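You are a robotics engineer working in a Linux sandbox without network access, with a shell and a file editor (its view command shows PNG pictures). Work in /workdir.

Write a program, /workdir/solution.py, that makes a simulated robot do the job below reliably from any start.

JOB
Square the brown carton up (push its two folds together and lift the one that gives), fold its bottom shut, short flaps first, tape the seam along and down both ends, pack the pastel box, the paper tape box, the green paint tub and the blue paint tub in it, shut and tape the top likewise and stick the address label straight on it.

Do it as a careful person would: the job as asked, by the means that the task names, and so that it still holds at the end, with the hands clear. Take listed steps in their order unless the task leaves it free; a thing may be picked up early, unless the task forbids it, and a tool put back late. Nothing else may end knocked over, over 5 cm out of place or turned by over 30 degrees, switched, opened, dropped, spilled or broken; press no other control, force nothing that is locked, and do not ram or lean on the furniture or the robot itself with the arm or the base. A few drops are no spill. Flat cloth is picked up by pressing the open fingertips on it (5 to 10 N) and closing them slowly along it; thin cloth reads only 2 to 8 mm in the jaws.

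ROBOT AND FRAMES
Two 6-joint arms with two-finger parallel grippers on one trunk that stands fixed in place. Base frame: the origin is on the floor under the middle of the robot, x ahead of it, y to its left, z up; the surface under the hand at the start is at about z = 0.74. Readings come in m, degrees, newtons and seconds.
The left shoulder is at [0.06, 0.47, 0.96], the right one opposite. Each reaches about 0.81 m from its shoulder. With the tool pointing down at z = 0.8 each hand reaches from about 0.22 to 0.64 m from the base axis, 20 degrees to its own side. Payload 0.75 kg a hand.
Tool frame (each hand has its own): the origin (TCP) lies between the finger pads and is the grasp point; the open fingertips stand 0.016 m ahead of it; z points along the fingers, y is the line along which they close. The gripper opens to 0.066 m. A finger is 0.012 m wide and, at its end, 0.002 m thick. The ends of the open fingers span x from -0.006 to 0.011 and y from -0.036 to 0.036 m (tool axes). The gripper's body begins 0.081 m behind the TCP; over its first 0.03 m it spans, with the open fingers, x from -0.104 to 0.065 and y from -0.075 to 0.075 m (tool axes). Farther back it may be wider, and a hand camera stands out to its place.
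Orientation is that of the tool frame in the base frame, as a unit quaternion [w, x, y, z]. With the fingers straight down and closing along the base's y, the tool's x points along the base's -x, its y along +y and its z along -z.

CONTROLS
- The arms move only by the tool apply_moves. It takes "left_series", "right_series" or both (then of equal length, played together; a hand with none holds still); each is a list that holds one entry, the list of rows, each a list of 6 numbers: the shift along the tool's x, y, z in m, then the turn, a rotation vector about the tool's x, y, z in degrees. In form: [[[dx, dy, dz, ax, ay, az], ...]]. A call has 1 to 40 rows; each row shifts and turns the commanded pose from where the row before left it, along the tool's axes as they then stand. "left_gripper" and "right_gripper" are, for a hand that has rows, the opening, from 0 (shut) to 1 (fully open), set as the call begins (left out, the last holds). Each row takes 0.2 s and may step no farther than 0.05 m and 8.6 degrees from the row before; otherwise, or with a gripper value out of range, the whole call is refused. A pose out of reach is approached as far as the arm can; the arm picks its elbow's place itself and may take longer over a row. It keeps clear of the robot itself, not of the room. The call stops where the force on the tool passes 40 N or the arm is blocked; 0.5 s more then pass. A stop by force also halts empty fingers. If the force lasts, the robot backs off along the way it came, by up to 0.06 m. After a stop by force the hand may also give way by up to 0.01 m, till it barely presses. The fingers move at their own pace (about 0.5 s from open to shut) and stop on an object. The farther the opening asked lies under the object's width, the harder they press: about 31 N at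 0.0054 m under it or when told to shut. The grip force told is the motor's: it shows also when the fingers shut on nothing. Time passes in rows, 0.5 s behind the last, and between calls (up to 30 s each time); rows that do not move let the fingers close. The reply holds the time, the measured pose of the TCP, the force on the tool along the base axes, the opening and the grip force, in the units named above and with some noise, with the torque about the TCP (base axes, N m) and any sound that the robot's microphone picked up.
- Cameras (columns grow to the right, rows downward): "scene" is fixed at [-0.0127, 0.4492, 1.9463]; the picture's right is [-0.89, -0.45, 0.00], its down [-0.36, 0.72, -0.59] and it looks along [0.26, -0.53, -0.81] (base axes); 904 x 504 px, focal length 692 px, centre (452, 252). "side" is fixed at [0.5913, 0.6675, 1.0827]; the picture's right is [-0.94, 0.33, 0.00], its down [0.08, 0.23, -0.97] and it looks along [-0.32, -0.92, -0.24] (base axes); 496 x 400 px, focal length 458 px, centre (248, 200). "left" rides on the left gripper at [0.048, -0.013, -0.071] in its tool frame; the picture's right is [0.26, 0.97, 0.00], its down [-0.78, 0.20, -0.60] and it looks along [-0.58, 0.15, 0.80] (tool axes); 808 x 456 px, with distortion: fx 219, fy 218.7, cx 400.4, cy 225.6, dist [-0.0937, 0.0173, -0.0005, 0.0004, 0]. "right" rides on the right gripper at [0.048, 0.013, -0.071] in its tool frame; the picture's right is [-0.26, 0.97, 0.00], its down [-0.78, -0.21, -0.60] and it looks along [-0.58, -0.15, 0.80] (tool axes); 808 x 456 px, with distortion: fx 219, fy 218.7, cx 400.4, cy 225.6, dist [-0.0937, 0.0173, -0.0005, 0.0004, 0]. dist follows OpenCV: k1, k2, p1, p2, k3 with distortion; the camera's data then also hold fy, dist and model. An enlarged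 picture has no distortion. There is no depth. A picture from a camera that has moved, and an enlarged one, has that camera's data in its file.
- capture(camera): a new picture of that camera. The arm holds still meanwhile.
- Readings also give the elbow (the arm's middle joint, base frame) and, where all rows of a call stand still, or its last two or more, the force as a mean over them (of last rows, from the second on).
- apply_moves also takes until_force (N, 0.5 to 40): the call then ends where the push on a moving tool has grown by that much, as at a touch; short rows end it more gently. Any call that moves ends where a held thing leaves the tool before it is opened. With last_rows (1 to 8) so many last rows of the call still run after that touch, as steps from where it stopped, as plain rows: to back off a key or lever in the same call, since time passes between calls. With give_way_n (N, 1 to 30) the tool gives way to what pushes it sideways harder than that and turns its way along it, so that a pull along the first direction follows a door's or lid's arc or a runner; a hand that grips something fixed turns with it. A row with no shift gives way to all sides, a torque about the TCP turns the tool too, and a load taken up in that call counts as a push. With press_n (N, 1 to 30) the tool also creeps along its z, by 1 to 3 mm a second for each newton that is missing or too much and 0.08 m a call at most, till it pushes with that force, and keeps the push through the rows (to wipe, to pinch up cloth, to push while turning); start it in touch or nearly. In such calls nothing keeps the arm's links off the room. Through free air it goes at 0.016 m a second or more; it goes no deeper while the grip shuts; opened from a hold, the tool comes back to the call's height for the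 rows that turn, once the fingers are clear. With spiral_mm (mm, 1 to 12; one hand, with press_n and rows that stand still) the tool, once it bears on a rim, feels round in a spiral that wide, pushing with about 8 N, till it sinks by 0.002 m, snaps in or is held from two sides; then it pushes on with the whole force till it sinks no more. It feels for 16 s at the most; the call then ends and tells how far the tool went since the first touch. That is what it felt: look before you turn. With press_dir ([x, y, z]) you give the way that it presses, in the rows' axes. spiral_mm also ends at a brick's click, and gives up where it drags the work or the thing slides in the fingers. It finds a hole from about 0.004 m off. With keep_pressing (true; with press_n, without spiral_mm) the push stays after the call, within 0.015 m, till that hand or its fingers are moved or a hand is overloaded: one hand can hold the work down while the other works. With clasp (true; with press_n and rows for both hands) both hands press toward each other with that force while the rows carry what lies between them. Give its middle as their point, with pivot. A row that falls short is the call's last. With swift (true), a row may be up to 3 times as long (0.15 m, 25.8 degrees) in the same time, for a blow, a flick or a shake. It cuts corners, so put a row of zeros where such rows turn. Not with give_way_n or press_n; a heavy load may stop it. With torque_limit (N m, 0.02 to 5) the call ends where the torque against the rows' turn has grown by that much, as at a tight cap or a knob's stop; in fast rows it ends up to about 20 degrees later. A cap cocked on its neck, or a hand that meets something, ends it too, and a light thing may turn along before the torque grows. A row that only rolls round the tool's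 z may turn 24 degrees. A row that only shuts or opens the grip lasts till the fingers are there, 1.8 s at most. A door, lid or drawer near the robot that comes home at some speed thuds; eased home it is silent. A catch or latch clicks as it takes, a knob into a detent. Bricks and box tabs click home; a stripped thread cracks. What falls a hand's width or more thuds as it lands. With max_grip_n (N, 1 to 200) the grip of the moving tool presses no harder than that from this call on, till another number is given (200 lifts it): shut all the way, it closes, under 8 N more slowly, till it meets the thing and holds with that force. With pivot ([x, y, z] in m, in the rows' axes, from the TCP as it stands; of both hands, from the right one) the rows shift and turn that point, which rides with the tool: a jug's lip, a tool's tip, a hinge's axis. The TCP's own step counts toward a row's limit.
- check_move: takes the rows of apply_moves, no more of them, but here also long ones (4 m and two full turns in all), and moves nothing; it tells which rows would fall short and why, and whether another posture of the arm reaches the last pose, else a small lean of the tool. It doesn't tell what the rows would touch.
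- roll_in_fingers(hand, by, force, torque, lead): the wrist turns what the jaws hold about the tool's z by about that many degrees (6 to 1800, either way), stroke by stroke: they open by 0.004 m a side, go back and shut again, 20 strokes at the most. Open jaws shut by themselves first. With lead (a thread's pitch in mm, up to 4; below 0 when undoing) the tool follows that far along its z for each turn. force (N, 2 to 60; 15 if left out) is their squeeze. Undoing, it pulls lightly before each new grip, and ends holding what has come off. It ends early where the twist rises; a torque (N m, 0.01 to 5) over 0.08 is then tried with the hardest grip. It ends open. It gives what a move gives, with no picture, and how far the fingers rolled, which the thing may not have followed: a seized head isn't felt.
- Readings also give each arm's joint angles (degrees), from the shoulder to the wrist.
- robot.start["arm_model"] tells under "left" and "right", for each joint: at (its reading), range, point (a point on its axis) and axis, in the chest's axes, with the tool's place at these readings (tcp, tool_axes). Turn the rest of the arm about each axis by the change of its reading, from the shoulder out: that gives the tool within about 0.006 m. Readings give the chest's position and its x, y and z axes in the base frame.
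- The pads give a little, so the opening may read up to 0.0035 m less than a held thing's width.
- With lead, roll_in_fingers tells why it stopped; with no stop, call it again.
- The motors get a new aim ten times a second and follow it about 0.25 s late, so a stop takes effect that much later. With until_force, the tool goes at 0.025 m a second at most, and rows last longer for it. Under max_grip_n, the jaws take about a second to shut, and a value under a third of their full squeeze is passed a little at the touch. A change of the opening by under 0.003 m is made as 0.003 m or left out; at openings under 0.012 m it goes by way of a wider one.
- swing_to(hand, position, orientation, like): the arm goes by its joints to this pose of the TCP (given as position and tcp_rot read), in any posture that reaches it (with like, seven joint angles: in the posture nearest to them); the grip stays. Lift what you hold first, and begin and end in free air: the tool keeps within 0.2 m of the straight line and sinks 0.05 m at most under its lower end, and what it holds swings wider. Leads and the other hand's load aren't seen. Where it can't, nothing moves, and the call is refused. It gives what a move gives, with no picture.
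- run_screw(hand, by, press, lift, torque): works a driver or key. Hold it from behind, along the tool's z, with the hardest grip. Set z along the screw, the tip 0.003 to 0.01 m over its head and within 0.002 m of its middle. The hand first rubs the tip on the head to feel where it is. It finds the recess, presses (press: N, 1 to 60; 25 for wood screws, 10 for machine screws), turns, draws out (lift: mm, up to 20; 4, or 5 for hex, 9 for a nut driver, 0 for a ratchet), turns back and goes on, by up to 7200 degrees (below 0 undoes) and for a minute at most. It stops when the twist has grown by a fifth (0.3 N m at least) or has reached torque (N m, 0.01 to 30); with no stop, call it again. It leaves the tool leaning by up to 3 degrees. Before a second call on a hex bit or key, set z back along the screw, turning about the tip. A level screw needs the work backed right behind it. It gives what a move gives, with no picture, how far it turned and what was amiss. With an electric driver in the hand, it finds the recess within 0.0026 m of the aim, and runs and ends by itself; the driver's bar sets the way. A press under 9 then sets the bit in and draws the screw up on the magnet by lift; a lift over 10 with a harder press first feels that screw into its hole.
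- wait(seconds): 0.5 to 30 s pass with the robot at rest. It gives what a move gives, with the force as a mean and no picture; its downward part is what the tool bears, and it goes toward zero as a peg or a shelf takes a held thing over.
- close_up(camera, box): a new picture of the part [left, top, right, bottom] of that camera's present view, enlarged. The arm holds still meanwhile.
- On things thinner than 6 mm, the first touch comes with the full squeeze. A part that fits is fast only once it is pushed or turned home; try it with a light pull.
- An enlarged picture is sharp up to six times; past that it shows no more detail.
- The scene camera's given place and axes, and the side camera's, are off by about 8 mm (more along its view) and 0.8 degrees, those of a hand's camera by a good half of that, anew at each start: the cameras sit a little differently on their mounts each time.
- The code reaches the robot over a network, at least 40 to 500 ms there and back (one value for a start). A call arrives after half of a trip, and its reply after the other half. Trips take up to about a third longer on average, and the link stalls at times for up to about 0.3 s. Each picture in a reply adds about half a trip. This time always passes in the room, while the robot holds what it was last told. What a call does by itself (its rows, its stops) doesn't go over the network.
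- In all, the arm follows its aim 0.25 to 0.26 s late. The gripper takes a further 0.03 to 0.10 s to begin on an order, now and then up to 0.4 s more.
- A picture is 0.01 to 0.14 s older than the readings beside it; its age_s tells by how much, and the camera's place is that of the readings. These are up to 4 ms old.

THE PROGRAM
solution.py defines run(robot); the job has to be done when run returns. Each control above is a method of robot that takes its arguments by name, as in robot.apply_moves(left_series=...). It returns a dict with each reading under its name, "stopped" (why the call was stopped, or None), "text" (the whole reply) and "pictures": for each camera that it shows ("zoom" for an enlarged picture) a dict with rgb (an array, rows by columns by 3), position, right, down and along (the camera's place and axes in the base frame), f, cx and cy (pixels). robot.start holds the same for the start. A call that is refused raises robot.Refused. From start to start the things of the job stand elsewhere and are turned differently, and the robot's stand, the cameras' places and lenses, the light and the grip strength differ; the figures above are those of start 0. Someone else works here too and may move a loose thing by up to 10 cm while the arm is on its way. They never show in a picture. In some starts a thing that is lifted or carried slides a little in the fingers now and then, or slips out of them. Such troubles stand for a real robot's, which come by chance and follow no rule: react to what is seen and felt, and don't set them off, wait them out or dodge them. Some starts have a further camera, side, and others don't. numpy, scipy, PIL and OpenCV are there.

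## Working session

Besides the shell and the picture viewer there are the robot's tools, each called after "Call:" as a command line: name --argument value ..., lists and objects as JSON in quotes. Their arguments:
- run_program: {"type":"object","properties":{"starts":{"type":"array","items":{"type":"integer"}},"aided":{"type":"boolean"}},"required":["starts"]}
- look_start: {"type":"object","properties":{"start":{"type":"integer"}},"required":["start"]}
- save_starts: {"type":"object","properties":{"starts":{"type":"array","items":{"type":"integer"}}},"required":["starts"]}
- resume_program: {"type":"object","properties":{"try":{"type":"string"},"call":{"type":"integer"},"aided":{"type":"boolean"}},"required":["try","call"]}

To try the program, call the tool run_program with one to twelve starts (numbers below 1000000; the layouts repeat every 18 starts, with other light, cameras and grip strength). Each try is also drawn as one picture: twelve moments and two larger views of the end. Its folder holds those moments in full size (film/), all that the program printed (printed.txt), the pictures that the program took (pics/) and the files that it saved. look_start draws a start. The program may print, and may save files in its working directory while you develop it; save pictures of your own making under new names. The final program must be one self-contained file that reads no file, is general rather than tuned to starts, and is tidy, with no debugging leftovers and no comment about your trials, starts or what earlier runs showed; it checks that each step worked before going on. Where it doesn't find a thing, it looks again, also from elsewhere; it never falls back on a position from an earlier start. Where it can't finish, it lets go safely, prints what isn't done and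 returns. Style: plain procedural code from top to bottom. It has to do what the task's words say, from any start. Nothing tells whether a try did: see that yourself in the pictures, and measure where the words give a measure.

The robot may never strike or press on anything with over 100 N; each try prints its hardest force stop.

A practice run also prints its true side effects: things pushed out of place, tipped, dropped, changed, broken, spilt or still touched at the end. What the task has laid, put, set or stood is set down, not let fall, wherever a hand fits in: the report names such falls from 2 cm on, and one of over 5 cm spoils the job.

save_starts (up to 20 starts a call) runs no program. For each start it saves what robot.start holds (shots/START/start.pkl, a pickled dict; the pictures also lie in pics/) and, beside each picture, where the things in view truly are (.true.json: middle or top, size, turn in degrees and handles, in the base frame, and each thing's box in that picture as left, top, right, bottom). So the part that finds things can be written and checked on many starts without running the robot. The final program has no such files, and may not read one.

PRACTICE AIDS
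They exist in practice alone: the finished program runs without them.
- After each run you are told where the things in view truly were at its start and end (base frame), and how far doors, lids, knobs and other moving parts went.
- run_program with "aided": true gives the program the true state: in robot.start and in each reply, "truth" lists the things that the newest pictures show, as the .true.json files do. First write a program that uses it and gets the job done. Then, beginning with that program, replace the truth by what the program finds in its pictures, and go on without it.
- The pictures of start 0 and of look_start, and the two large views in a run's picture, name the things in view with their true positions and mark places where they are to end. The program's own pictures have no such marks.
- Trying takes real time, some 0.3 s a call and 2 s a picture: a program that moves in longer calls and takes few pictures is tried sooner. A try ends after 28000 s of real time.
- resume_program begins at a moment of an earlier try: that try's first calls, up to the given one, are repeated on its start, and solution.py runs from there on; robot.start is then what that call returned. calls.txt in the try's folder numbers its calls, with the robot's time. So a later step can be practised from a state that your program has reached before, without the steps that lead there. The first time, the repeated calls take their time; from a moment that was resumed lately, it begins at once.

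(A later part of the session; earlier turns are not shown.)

View /workdir/pics/a.png

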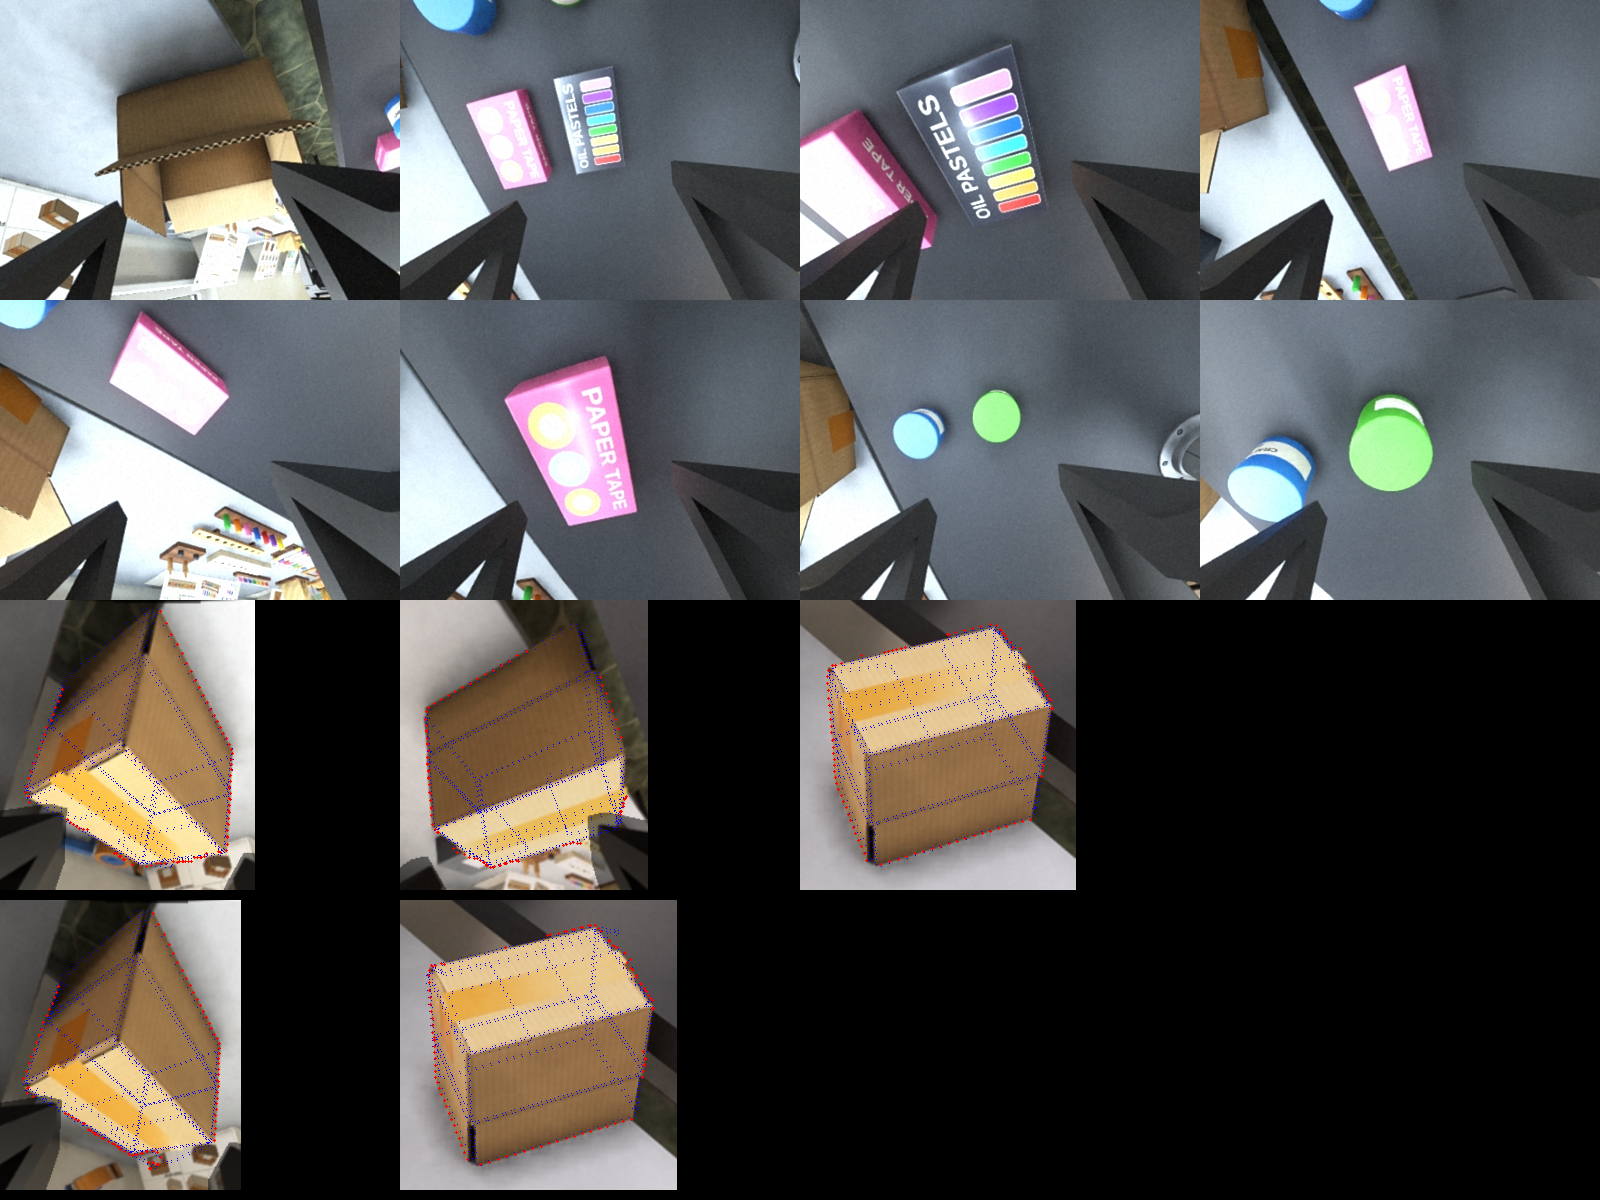

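```bash
cd /workdir; ls; wc -l src/*.py dev/*.py
```

```text
dev
pics
runs
shots
solution.py
src
start0
   311 src/a_motion.py
   299 src/b_vision.py
   236 src/c_goods.py
   102 src/d_square.py
   211 src/e_carton.py
   158 src/f_tape.py
   126 src/g_pack.py
    42 src/h_run.py
    11 dev/b.py
    31 dev/c1.py
    32 dev/cal.py
    27 dev/cal2.py
    29 dev/cal3.py
    19 dev/cal4.py
    11 dev/cal5.py
    27 dev/calfit.py
    24 dev/camerr.py
    15 dev/data.py
   133 dev/dbg.py
    63 dev/design.py
    19 dev/e1.py
    14 dev/e10.py
    26 dev/e11.py
    34 dev/e12.py
    26 dev/e13.py
    25 dev/e14.py
    20 dev/e15.py
    15 dev/e16.py
    38 dev/e17.py
    23 dev/e18.py
    25 dev/e19.py
    29 dev/e2.py
    16 dev/e20.py
    20 dev/e21.py
    30 dev/e22.py
    23 dev/e23.py
    23 dev/e24.py
    16 dev/e25.py
    18 dev/e26.py
    20 dev/e27.py
    25 dev/e28.py
    24 dev/e3.py
    17 dev/e4.py
    27 dev/e5.py
    34 dev/e6.py
    33 dev/e7.py
    18 dev/e8.py
    26 dev/e9.py
    39 dev/f1.py
    49 dev/f2.py
    29 dev/f3.py
    22 dev/f4.py
    35 dev/full.py
    49 dev/g1.py
    58 dev/g1b.py
    21 dev/g2.py
    46 dev/g3.py
    52 dev/g4.py
    44 dev/g5.py
    13 dev/h1.py
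    20 dev/h2.py
     3 dev/kin.py
     6 dev/kin1.py
    21 dev/lay.py
    12 dev/lay2.py
     7 dev/lays.py
   264 dev/lib0.py
    21 dev/m.py
    11 dev/mk.py
    52 dev/mock.py
    16 dev/off.py
     5 dev/p1.py
    12 dev/p2.py
     7 dev/p3.py
    17 dev/p4.py
     5 dev/p5.py
    35 dev/plan1.py
    24 dev/plan2.py
    12 dev/q1.py
     9 dev/q2.py
     8 dev/q2b.py
     5 dev/sub.py
    11 dev/t1.py
     9 dev/t10.py
    11 dev/t11.py
    16 dev/t2.py
    17 dev/t20.py
    22 dev/t21.py
    10 dev/t22.py
    17 dev/t23.py
    18 dev/t24.py
    13 dev/t25.py
     9 dev/t26.py
    29 dev/t3.py
    10 dev/t4.py
    17 dev/t5.py
    19 dev/t6.py
    19 dev/t7.py
    25 dev/t8.py
     8 dev/t9.py
    22 dev/tools.py
    57 dev/vis0.py
  3959 total
```

```bash
cd /workdir; cat src/a_motion.py
```

```text
from itertools import product

import numpy as np
import cv2
from scipy.ndimage import map_coordinates
from scipy.optimize import least_squares
from scipy.spatial.transform import Rotation

HANDS = ('left', 'right')
X, Y, Z = np.eye(3)
TABLE = 0.74
OPEN = 0.066
TIP = np.array([0.002, 0.0, 0.016])
LIMITS = np.array([[-175, 175], [-104, 70], [2, 178], [-175, 175], [-105, 126], [-175, 175]], float)
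GIVE = np.array([0.57, 0.22, 0.22, 0.9, 0.9, 0.0])
WRIST_TO_TOOL = np.array([[0, 0, 1], [0, 1, 0], [-1, 0, 0.0]])
S = {}


class Failed(Exception):
    """A step could not be done."""


# ---------------------------------------------------------------- geometry

def V(*a):
    return np.array(a, float)


def cs(deg):
    return np.cos(np.radians(deg)), np.sin(np.radians(deg))


def wrap(deg, period=360):
    return (deg + period / 2) % period - period / 2


def rot(axis, deg):
    c, s = cs(deg)
    x, y, z = axis
    return c * np.eye(3) + s * np.array([[0, -z, y], [z, 0, -x], [-y, x, 0]]) + (1 - c) * np.outer(axis, axis)


def turn_of(R):
    return np.degrees(Rotation.from_matrix(R).as_rotvec())


def turned(vector):
    return Rotation.from_rotvec(np.radians(vector)).as_matrix()


def heading(d):
    return np.degrees(np.arctan2(d[1], d[0]))


def axes(yaw):
    c, s = cs(yaw)
    return V(c, s, 0), V(-s, c, 0)


def aim(yaw=0, pitch=0, roll=0):
    """Tool axes: the fingers rise by pitch from straight down toward yaw, then roll about themselves."""
    return rot(Z, yaw) @ rot(Y, -pitch) @ np.diag([-1.0, 1, -1]) @ rot(Z, roll)


def put(point, R, part=TIP):
    """The tool pose that brings a part of the hand (tool axes) to a point."""
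    return point - R @ part, R


# -------------------------------------------------------------- kinematics

def shoulder(h):
    return V(0.06, 0.47 if h == 'left' else -0.47, 0.96)


def chain(h, q):
    """Elbow, wrist, TCP and tool axes at these joint angles."""
    s = -1 if h == 'left' else 1
    R = rot(Z, s * q[0]) @ rot(Y, q[1])
    elbow = shoulder(h) + R @ V(0.06, 0, 0.3)
    R = R @ rot(Y, q[2] - 90)
    wrist = elbow + 0.3 * R[:, 0]
    R = R @ rot(X, s * q[3]) @ rot(Y, q[4]) @ rot(X, s * q[5])
    return elbow, wrist, wrist + 0.2 * R[:, 0], R @ WRIST_TO_TOOL


def fk(h, q):
    return chain(h, q)[2:]


def ik(h, p, R):
    """Joint angles for a pose, with the elbow up and the wrist bent down; None where the arm can't take it."""
    s = -1 if h == 'left' else 1
    w = p - 0.2 * R[:, 2] - shoulder(h)
    a, b, d = np.hypot(0.06, 0.3), 0.3, np.linalg.norm(w)
    if not 0.05 < d < a + b - 0.003:
        return None
    rise = np.degrees(np.arcsin(w[2] / d) + np.arccos((a * a + d * d - b * b) / (2 * a * d)))
    q2 = np.degrees(np.arctan2(0.3, 0.06)) - rise
    q3 = 270 - np.degrees(np.arccos((a * a + b * b - d * d) / (2 * a * b))) - rise - q2
    M = (rot(Z, heading(w)) @ rot(Y, q2 + q3 - 90)).T @ R @ WRIST_TO_TOOL.T
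    q4 = np.degrees(np.arctan2(M[1, 0], -M[2, 0]))
    q6 = np.degrees(np.arctan2(M[0, 1], M[0, 2]))
    q = V(s * heading(w), q2, q3, s * q4, np.degrees(np.arccos(np.clip(M[0, 0], -1, 1))), s * q6)
    read = q - S['offset', h]
    return q if (read > LIMITS[:, 0] + 1).all() and (read < LIMITS[:, 1] - 1).all() else None


def play(h, q):
    """Middle and half width of the band in which sag and friction let each joint rest off its command."""
    elbow, wrist, tcp, R = chain(h, q)
    s = -1 if h == 'left' else 1
    out, side = axes(heading(wrist - shoulder(h)))
    parts = [(0.75, (elbow + wrist) / 2), (0.75, wrist + 0.085 * R[:, 2])]
    g3 = 9.81 * sum(m * (p - elbow) @ out for m, p in parts)
    g2 = 9.81 * sum(m * (p - shoulder(h)) @ out for m, p in parts + [(0.4, elbow)])
    forearm = (wrist - elbow) / 0.3
    hinges = [(s * Z, shoulder(h)), (side, shoulder(h)), (side, elbow), (s * forearm, wrist),
              (rot(forearm, s * q[3]) @ side, wrist), (s * R[:, 2], wrist)]
    force = -S['push', h] - 9.81 * S['load', h] * Z
    torque = np.array([axis @ np.cross(tcp - p, force) for axis, p in hinges])
    middle = V(0, 0.13 + 0.19 * g2, 0.175 * g3 - 0.07, 0, 0, 0) + GIVE * torque
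    half = V(0.18, 0.58 + 0.08 * abs(g2 + torque[1]), 0.23 + 0.075 * abs(g3 + torque[2]), 0.2, 0.25, 0.2)
    return middle + S['trim', h], half


# ------------------------------------------------------------------ motion

def take(reply):
    """Keep the readings of a reply, with the joints' offsets put right."""
    for h in HANDS:
        if h + '_position' in reply:
            q = np.delete(np.array(reply[h + '_joint angles'], float), 2)
            p, R = fk(h, q + S['offset', h])
            S['read', h] = q
            S['at', h] = p + reply[h + '_position'] - fk(h, q)[0], R
            S['gap', h] = reply[h + '_finger_gap']
            S['force', h] = np.array(reply.get(h + '_mean force', reply[h + '_wrist_force']))
    for line in reply.get('text', '').split('\n'):
        if line.startswith('heard:'):
            S['heard'] += line[6:].replace(',', ' ').split()
    return reply


def call(name, **args):
    return take(getattr(S['robot'], name)(**args))


def wait(seconds):
    while seconds > 0:
        call('wait', seconds=float(np.clip(seconds, 0.5, 30)))
        seconds -= 30


def joints(h):
    return S['read', h] + S['offset', h]


def goal(h):
    return fk(h, S['goal', h])


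def swing_joints(h, q):
    """An absolute move by the joints; it also makes the controller's command known again."""
    order = q - S['offset', h] - play(h, q)[0]
    p, R = fk(h, order)
    x, y, z, w = Rotation.from_matrix(R).as_quat()
    reply = call('swing_to', hand=h, position=p.tolist(), orientation=[w, x, y, z], like=np.insert(order, 2, 0).tolist())
    S['goal', h], S['order', h] = q, order
    if reply['stopped']:
        S['goal', h], S['order', h] = joints(h), S['read', h]
    return reply


def relax(*hands):
    """Command the hands to where they are."""
    for h in hands:
        swing_joints(h, joints(h))


def send(orders, grip={}, **options):
    """Play lists of commanded joint angles, equally long, for one hand or both."""
    poses = {h: [fk(h, q) for q in [S['order', h]] + o] for h, o in orders.items()}
    rows = {h: [] for h in orders}
    for k in range(len(next(iter(orders.values())))):
        steps = {h: (p[k], p[k + 1][0] - p[k][0], turn_of(p[k][1].T @ p[k + 1][1])) for h, p in poses.items()}
        n = int(max(max(np.linalg.norm(d) / 0.049, np.linalg.norm(t) / 8.5) for _, d, t in steps.values())) + 1
        for h, ((_, R), d, t) in steps.items():
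            rows[h] += [np.r_[(R @ turned(t * i / n)).T @ d / n, t / n].round(9).tolist() for i in range(n)]
    count = len(next(iter(rows.values())))
    size = -(-count // -(-count // 40))
    for first in range(0, count, size):
        args = {h + '_series': [r[first:first + size]] for h, r in rows.items()}
        args.update({h + '_gripper': float(np.clip(g / OPEN, 0, 1)) for h, g in grip.items()})
        reply = call('apply_moves', **args, **options)
        if not reply['stopped'] and 'out of reach' in reply['text']:
            reply['stopped'] = 'out of reach'
        if reply['stopped']:
            wait(0.5)
            relax(*(HANDS if 'now the measured one' in reply['text'] else orders))
            return reply['stopped']
    for h, o in orders.items():
        S['order', h] = o[-1]
    return None


def drive(paths, grip={}, hold=0, **options):
    """Follow lists of true joint angles, taking up the friction on the way and letting go of it at the end."""
    orders = {}
    for h, path in paths.items():
        last, side, orders[h] = S['goal', h], np.zeros(6), []
        for q in path:
            middle, half = play(h, q)
            side = np.where(np.abs(q - last) > 0.01, np.sign(q - last), side)
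            orders[h].append(q - S['offset', h] - middle + side * half)
            last = q
        orders[h] += [orders[h][-1]] * 2 + [last - S['offset', h] - middle] * (1 + hold)
        S['goal', h] = last
    return send(orders, grip, **options)


def move(ways, step=0.03, turn=6, **options):
    """Take one hand or both along straight lines through poses (point, axes); None keeps either."""
    ways = {h: w if isinstance(w, list) else [w] for h, w in ways.items()}
    paths = {h: [] for h in ways}
    now = {h: goal(h) for h in ways}
    for k in range(max(map(len, ways.values()))):
        legs = {}
        for h, way in ways.items():
            p, R = way[min(k, len(way) - 1)]
            p, R = now[h][0] if p is None else p, now[h][1] if R is None else R
            legs[h] = now[h], p - now[h][0], turn_of(now[h][1].T @ R)
            now[h] = p, R
        n = int(max(max(np.linalg.norm(d) / step, np.linalg.norm(t) / turn) for _, d, t in legs.values()) - 1e-6) + 1
        for h, ((p, R), d, t) in legs.items():
            for i in range(1, n + 1):
                q = ik(h, p + d * i / n, R @ turned(t * i / n))
                if q is None or np.abs(q - (paths[h] or [S['goal', h]])[-1]).max() > 60:
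                    raise Failed('the %s arm has no way to %s' % (h, np.round(p + d, 3)))
                paths[h].append(q)
    return drive(paths, **options)


def go(h, *way, grip=None, **options):
    return move({h: list(way) or [(None, None)]}, grip={} if grip is None else {h: grip}, **options)


def set_jaws(gap, hands=HANDS, **options):
    for _ in range(3):
        if not move({h: (None, None) for h in hands}, grip={h: gap for h in hands}, hold=2, **options):
            return


def shift(h, d, **options):
    return go(h, (goal(h)[0] + d, None), **options)


def lag(h):
    """How far the hand is from where it was sent."""
    return S['at', h][0] - goal(h)[0]


def settle(*hands, within=0.0015):
    """In free air, correct what the friction model has missed."""
    for _ in range(4):
        off = [h for h in hands if np.linalg.norm(lag(h)) > within]
        if not off:
            return
        paths = {h: [S['goal', h]] for h in off}
        for h in off:
            S['trim', h] = np.clip(S['trim', h] + 0.5 * (joints(h) - S['goal', h]), -1.5, 1.5)
            S['goal', h] = joints(h)
        drive(paths)


def swing_path(h, q, over):
    """Joint angles that turn the hand as a move by the joints would, but keep it on a line, or a bow over it, if the arm can."""
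    start, here, there = S['goal', h], goal(h)[0], fk(h, q)[0]
    n = int(max((np.linalg.norm(there - here) + 2 * over) / 0.035, np.abs(q - start).max() / 7)) + 1
    path = [start]
    for t in np.arange(1, n + 1) / n:
        plain = start + (q - start) * t
        p, R = fk(h, plain)
        for share in (1, 0.75, 0.5, 0.25, 0):
            step = ik(h, p + share * (here + (there - here) * t + over * np.sqrt(4 * t * (1 - t)) * Z - p), R)
            if step is not None and np.abs(step - path[-1]).max() < 25:
                break
        path.append(plain if step is None else step)
    return path[1:]


def swing(h, pose, grip=None):
    """Go to a pose through free air; if the hand is stopped on the way, try a higher one."""
    q = ik(h, *pose)
    if q is None:
        raise Failed('the %s arm cannot reach %s' % (h, np.round(pose[0], 3)))
    for over in (0, 0.04, 0.08):
        if not drive({h: swing_path(h, q, over)}, {} if grip is None else {h: grip}):
            return
    raise Failed('the %s arm is held up on its way to %s' % (h, np.round(pose[0], 3)))


def begin(robot):
    S.clear()
    S.update(robot=robot, heard=[], taken={})
    for h in HANDS:
        S['offset', h], S['trim', h] = np.zeros((2, 6))
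        S['load', h], S['push', h] = 0.0, np.zeros(3)
    take(robot.start)
    relax(*HANDS)
```

```bash
cd /workdir; cat src/b_vision.py
```

```text
# ------------------------------------------------------------------ seeing

FINGER = [(0.017, (-0.007, 0.012), (-0.001, 0.004)), (-0.03, (-0.022, 0.016), (0, 0.028)), (-0.065, (-0.05, 0.01), (0, 0.04))]


def finger(side, gap):
    """Points along the edges of a finger, in tool axes."""
    rings = np.array([[V(x, side * (gap / 2 + y), z) for x in xs for y in ys] for z, xs, ys in FINGER])
    return np.linspace(rings[:-1], rings[1:], 6).reshape(-1, 3)


def prepare(name, raw):
    """A picture without its distortion, with the readings that place its camera."""
    rgb = raw['rgb']
    K = np.array([[raw['f'], 0, raw['cx']], [0, raw.get('fy', raw['f']), raw['cy']], [0, 0, 1]])
    if 'dist' in raw:
        plain = K + np.array([[0, 0, 44], [0, 0, 24], [0, 0, 0]])
        size = rgb.shape[1] + 88, rgb.shape[0] + 48
        maps = cv2.initUndistortRectifyMap(K, np.array(raw['dist'], float), None, plain, size, cv2.CV_32FC1)
        rgb, K = cv2.remap(rgb, *maps, cv2.INTER_CUBIC), plain
    pic = dict(name=name, rgb=cv2.GaussianBlur(rgb.astype(np.float32), (0, 0), 0.6), K=K, q=S.get(('read', name)),
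               told=(np.array(raw['position']), np.c_[raw['right'], raw['down'], raw['along']]))
    place(pic)
    free = np.uint8(rgb.max(2) > 0)
    if name in HANDS:
        p, R = fk(name, joints(name))
        for s in (-1, 1):
            paint(free, project(pic, finger(s, S['gap', name]) @ R.T + p), 0)
    pic['free'] = cv2.erode(free, np.ones((5, 5))).astype(np.float32)
    return pic


def place(pic):
    """Put the camera where the calibration says that it truly is."""
    name, (eye, M) = pic['name'], pic['told']
    mount = S.get(('mount', name), np.zeros(6))
    p, R, p1, R1 = 0, np.eye(3), 0, np.eye(3)
    if name in HANDS:
        (p, R), (p1, R1) = fk(name, pic['q']), fk(name, pic['q'] + S['offset', name])
    pic['eye'] = p1 + R1 @ (R.T @ (eye - p) + mount[3:] / 1000)
    pic['lens'] = pic['K'] @ (R1 @ turned(mount[:3]) @ R.T @ M).T
    return pic


def picture(name):
    return prepare(name, call('capture', camera=name)['pictures'][name])


def project(pic, points):
    w = (points - pic['eye']) @ pic['lens'].T
    return w[..., :2] / np.maximum(w[..., 2:], 0.005)


def paint(image, corners, value):
    cv2.fillConvexPoly(image, np.int32(cv2.convexHull(np.float32(np.clip(corners, -20000, 20000))) * 8), value, shift=3)


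def sample(image, uv, order=1):
    return map_coordinates(image, [uv[..., 1], uv[..., 0]], order=order, cval=np.nan)


def grid(low, high, z, cell):
    x, y = np.meshgrid(np.arange(low[0], high[0], cell), np.arange(low[1], high[1], cell))
    return np.dstack([x, y, np.full_like(x, z)])


def balance(pics):
    """Take the colour cast of a camera from the grey table."""
    points = grid((0.25, -0.5), (0.6, 0.2), TABLE, 0.005)
    rgb = np.vstack([np.stack([sample(p['rgb'][..., k], project(p, points)).ravel() for k in range(3)], 1) for p in pics])
    rgb = rgb[(rgb.min(1) > 70) & (rgb.max(1) < 250)]
    tint = np.log(rgb / rgb.mean(1, keepdims=True))
    middle = np.zeros(3)
    for width in (0.3, 0.2, 0.12, 0.08):
        middle = np.median(tint[np.abs(tint - middle).max(1) < width], 0)
    S['white', pics[0]['name']] = np.exp(middle).astype(np.float32)


def shade(pic, kind):
    """How much each pixel has of a colour, from 0 to 1."""
    if kind not in pic:
        white = S['white', pic['name']]
        r, g, b = np.minimum(pic['rgb'] / white, 250 / white.max()).transpose(2, 0, 1)
        total = r + g + b + 40
        pic[kind] = np.clip({
            'tan': lambda: (r - b) / np.where(r < 249 / white.max(), 0.2 * total, 25),
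            'green': lambda: (g - np.maximum(r, b)) / total / 0.15,
            'blue': lambda: (b - r - np.maximum(g - b, 0)) / total / 0.1,
            'pink': lambda: (np.minimum(r, b) - g - 6) / 14,
            'pale': lambda: 1.2 - (r - b) / total / 0.12,
            'light': lambda: (total - 40) / 765,
        }[kind](), 0, 1)
    return pic[kind]


def solid(corner, a, b, c, step=0.01):
    """Points along the edges of a block, and the edges' directions."""
    points, ways = [], []
    for d, e, f in ((a, b, c), (b, c, a), (c, a, b)):
        size = np.linalg.norm(d)
        n = int(size / step + 0.37)
        line = corner + np.outer(np.arange(n) + 0.5, d) / max(n, 1)
        points += [line, line + e, line + f, line + e + f]
        ways.append(np.tile(d / size, (4 * n, 1)))
    return np.vstack(points), np.vstack(ways), corner + np.array(list(np.ndindex(2, 2, 2))) @ np.array([a, b, c])


def drum(middle, radius, half):
    """The same for an upright cylinder."""
    ring = np.array([V(*cs(angle), 0) for angle in range(0, 360, 5)])
    rims = np.vstack([middle + radius * ring + z * Z for z in (-half, half)])
    sides = np.vstack([middle + radius * ring[::2] + z * Z for z in np.linspace(-half, half, 7)[1:-1]])
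    return np.vstack([rims, sides]), np.vstack([np.cross(Z, ring)] * 2 + [np.tile(Z, (len(sides), 1))]), rims


def carton(shear, low=(0, 0, 0, 0), high=(0, 0, 0, 0)):
    """Walls and flaps about the carton's middle, x along the seam. The flaps go round from the long one at -y; 90 is shut."""
    e = V(*cs(shear), 0)
    folds = [-0.1 * X - 0.07 * e, 0.1 * X - 0.07 * e, 0.1 * X + 0.07 * e, -0.1 * X + 0.07 * e]
    parts = []
    for k in range(4):
        a, side = folds[k], folds[(k + 1) % 4] - folds[k]
        size = 0.14 if k % 2 else 0.2
        out, half = np.cross(side / size, Z), 0.047 if k % 2 else 0.0505
        parts.append(solid(a - half * Z, side, 2 * half * Z, 0.0036 * out))
        for s, angles in ((-1, low), (1, high)):
            co, si = cs(angles[k])
            face = co * out + s * si * Z
            parts.append(solid(a + 0.0025 * side / size + s * half * Z + 0.0018 * (out - face), side * (1 - 0.005 / size),
                               0.0703 * (s * co * Z - si * out), 0.0036 * face))
    return parts


def posed(parts, p, R):
    return [(points @ R.T + p, ways @ R.T, corners @ R.T + p) for points, ways, corners in parts]


def edges(pic, parts, kind, reach):
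    """Which points of a model make its outline, the picture's edge nearest to each, and the way across that edge."""
    points, ways = [np.vstack([part[k] for part in parts]) for k in (0, 1)]
    cover = np.zeros(pic['rgb'].shape[:2], np.uint8)
    for part in parts:
        paint(cover, project(pic, part[2]), 1)
    cover = cover.astype(np.float32)
    uv = project(pic, points)
    out = (project(pic, points + 0.001 * ways) - uv)[:, ::-1] * V(1, -1)
    out /= np.linalg.norm(out, axis=1, keepdims=True) + 1e-9
    out[sample(cover, uv + 2 * out) > sample(cover, uv - 2 * out)] *= -1
    free = (sample(cover, uv + 1.5 * out) < 0.5) & (sample(cover, uv + 5 * out) < 0.5) & (sample(cover, uv - 2 * out) > 0.5)
    which = np.flatnonzero(free & (sample(pic['free'], uv) > 0.5) & ((points - pic['eye']) @ pic['lens'][2] > 0.02))
    uv, out = uv[which], out[which]
    steps = np.arange(-reach - 3, reach + 3.1, 0.5)
    line = uv[:, None] + steps[:, None] * out[:, None]
    colour, light = sample(shade(pic, kind), line), sample(shade(pic, 'light'), line)
    n = len(steps) - 12
    fall = np.nan_to_num(sum(colour[:, k:k + n] - colour[:, k + 7:k + 7 + n] for k in range(6)) / 6)
    fall *= (light[:, 12:] > 0.55 * light[:, :-12]) & (light[:, 12:] > 0.2)
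    best = np.clip((fall * (1 - 0.3 * np.abs(steps[6:-6]) / reach)).argmax(1), 1, n - 2)
    a, b, c = [fall[np.arange(len(uv)), best + k] for k in (-1, 0, 1)]
    off = steps[best + 6] + 0.5 * np.clip((a - c) / (2 * (a - 2 * b + c) - 1e-9), -0.5, 0.5)
    found = b > 0.25
    glare = sample(pic['rgb'].min(2), uv - 3 * out) > 243
    return which[found], (uv + off[:, None] * out)[found], out[found], np.sum(found | ~glare)


def fit(pics, model, x, spread, kind, reaches):
    """Fit the outline of model(x) to the pictures; gives x and the share of the outline that agrees."""
    first, spread = np.array(x, float), np.array(spread, float)

    def misses(z, seen, prior=True):
        parts = model(first + z * spread)
        points = np.vstack([part[0] for part in parts])
        return np.concatenate([((project(pic, points[which]) - at) * out).sum(1)
                               for pic, (which, at, out, _) in zip(pics, seen)] + [z] * prior)

    z = np.zeros(len(first))
    for reach in reaches:
        parts = model(first + z * spread)
        seen = [edges(pic, parts, kind, reach) for pic in pics]
        z = least_squares(misses, z, args=(seen,), loss='cauchy', f_scale=max(0.7, reach / 5), max_nfev=8).x
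    return first + z * spread, np.sum(np.abs(misses(z, seen, False)) < 1.5) / max(40, sum(s[3] for s in seen))


def from_above(pics, kind, points):
    """A colour over a level grid, as the mean of the pictures that show each cell."""
    total, weight = 0, 0.3
    for pic in pics:
        uv = np.float32(project(pic, points))
        free = cv2.remap(pic['free'], uv, None, cv2.INTER_LINEAR)
        total = total + free * cv2.remap(shade(pic, kind), uv, None, cv2.INTER_LINEAR)
        weight = weight + free
    return total / weight


def match(pics, name, base, low, high, yaws, cell):
    """How well, where and how turned a thing's top fits best, when it stands at the height base."""
    pattern, size, height = TOPS[name][:3]
    points = grid(V(*low) - size, V(*high) + size, base + height, cell)
    n = int(size / cell)
    x, y = np.meshgrid(*[np.arange(-n, n + 1) * cell] * 2)
    maps = {kind: from_above(pics, kind, points) for kind, _, _ in pattern(x, y)}
    best = -1, None
    for yaw in yaws:
        co, si = cs(yaw)
        scores = []
        for kind, inside, beside in pattern(co * x + si * y, co * y - si * x):
            inside = np.clip(0.5 - inside / cell, 0, 1)
            beside = np.clip(0.5 - beside / cell, 0, 1) * (1 - inside)
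            scores.append(cv2.matchTemplate(maps[kind], np.float32(inside / inside.sum() - beside / beside.sum()), cv2.TM_CCORR))
        score = np.prod(np.maximum(scores, 0), 0) ** (1 / len(scores))
        i, j = np.unravel_index(score.argmax(), score.shape)
        if score[i, j] > best[0]:
            best = score[i, j], V(*points[i + n, j + n, :2], yaw)
    return best


def oblong(x, y, length, width):
    """The distance from an oblong's outline, below zero inside."""
    return np.maximum(np.abs(x) - length / 2, np.abs(y) - width / 2)


def patch(kind, distance, rim):
    """A shape that has more of a colour than the rim round it."""
    return kind, distance, distance - rim


def pastel_top(x, y):
    bars = lambda first, count: oblong(x + 0.038 - 0.0095 * (first + count / 2), y + 0.009, 0.0095 * count, 0.026)
    return [patch('tan', bars(0, 3), 0.008), patch('green', bars(3, 1), 0.008), patch('blue', bars(4, 3), 0.008)]


def gun_top(x, y):
    roll, handle = np.hypot(x - 0.037, y - 0.010), oblong(x + 0.088, y + 0.015, 0.13, 0.022)
    return [patch('tan', np.abs(roll - 0.0455) - 0.0075, 0.01), patch('blue', roll - 0.037, 0.012), patch('blue', handle, 0.012)]


def label_top(x, y):
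    sides = [('light', oblong(x - s * 0.018, y - 0.016, 0.024, 0.058), oblong(x - s * 0.041, y - 0.03, 0.022, 0.086)) for s in (-1, 1)]
    return sides + [('light', oblong(x, y - 0.033, 0.06, 0.024), oblong(x, y - 0.062, 0.06, 0.034)),
                    ('light', oblong(np.abs(x) - 0.038, y + 0.018, 0.016, 0.01), oblong(np.abs(x) - 0.038, y + 0.003, 0.016, 0.02))]


def tape_box_top(x, y):
    d = oblong(x, y, 0.085, 0.048)
    return [('pink', np.maximum(d, -d - 0.005), np.maximum(-d, d - 0.007))]


# For each thing: the pattern of its top, that pattern's radius and height, the yaws to try and the least good score.
TOPS = {
    'flat carton': (lambda x, y: [patch('tan', oblong(x - 0.07, y, 0.34, 0.24), 0.04)], 0.33, 0.008, range(-135, -44, 5), 0.4),
    'carton': (lambda x, y: [patch('tan', oblong(x, y, 0.24, 0.18), 0.08)], 0.21, 0.0, range(-110, 30, 10), 0.2),
    'pastel box': (pastel_top, 0.056, 0.02, range(0, 360, 10), 0.16),
    'paper tape box': (tape_box_top, 0.06, 0.03, range(0, 180, 8), 0.25),
    'green paint tub': (lambda x, y: [patch('green', np.hypot(x, y) - 0.022, 0.008)], 0.032, 0.041, [0], 0.35),
    'blue paint tub': (lambda x, y: [patch('blue', np.hypot(x, y) - 0.022, 0.008)], 0.032, 0.041, [0], 0.35),
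    'tape gun': (gun_top, 0.17, 0.05, range(-30, 61, 5), 0.3),
    'address label': (label_top, 0.095, 0.075, range(-150, -29, 6), 0.17),
    'stuck label': (lambda x, y: [patch('pale', oblong(x, y, 0.09, 0.06), 0.006)], 0.065, 0.0, range(0, 180, 6), 0.25),
}


def spot(pics, name, base=TABLE, span=0.12):
    """Look for a thing round its last known place; where it is seen, that place is brought up to date."""
    yaws, least = TOPS[name][3:]
    near = S['seen', name][:2]
    at = match(pics, name, base, near - span, near + span, yaws, 0.003)[1]
    score, at = match(pics, name, base, at[:2] - 0.008, at[:2] + 0.008, at[2] + np.arange(-8, 9) if len(yaws) > 1 else yaws, 0.001)
    if score > least:
        S['seen', name] = at
    return score > least


def lying(x, y, yaw, shear, parts=None):
    """The carton lying on a long wall whose middle is at x, y."""
    u, v = axes(yaw)
    co, si = cs(shear)
    return posed(parts or carton(shear), V(x, y, TABLE + 0.0036) + 0.07 * (co * u + si * Z), np.c_[u, Z, -v])


def spot_flat(pics):
    return match(pics, 'flat carton', TABLE, (0.2, -0.4), (0.6, 0.05), TOPS['flat carton'][3], 0.006)[1]


def calibrate(pics):
    """Find the joints' offsets and the cameras' mounts from many views of the flat carton, and its place too."""
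    for name in HANDS + ('scene',):
        balance([pic for pic in pics if pic['name'] == name])
    flat = carton(2)

    def model(x):
        S['offset', 'left'], S['mount', 'left'], S['offset', 'right'], S['mount', 'right'], S['mount', 'scene'] = x[3:].reshape(5, 6)
        for pic in pics:
            place(pic)
        return lying(*x[:3], 2, flat)

    spread = [0.05, 0.05, 10] + ([3] * 6 + [0.4] * 3 + [5] * 3) * 2 + [0.8] * 3 + [10] * 3
    x, share = fit(pics, model, np.r_[spot_flat(pics), np.zeros(30)], spread, 'tan', (40, 30, 20, 12, 7, 4, 3))
    model(x)
    return x[:3], share
```

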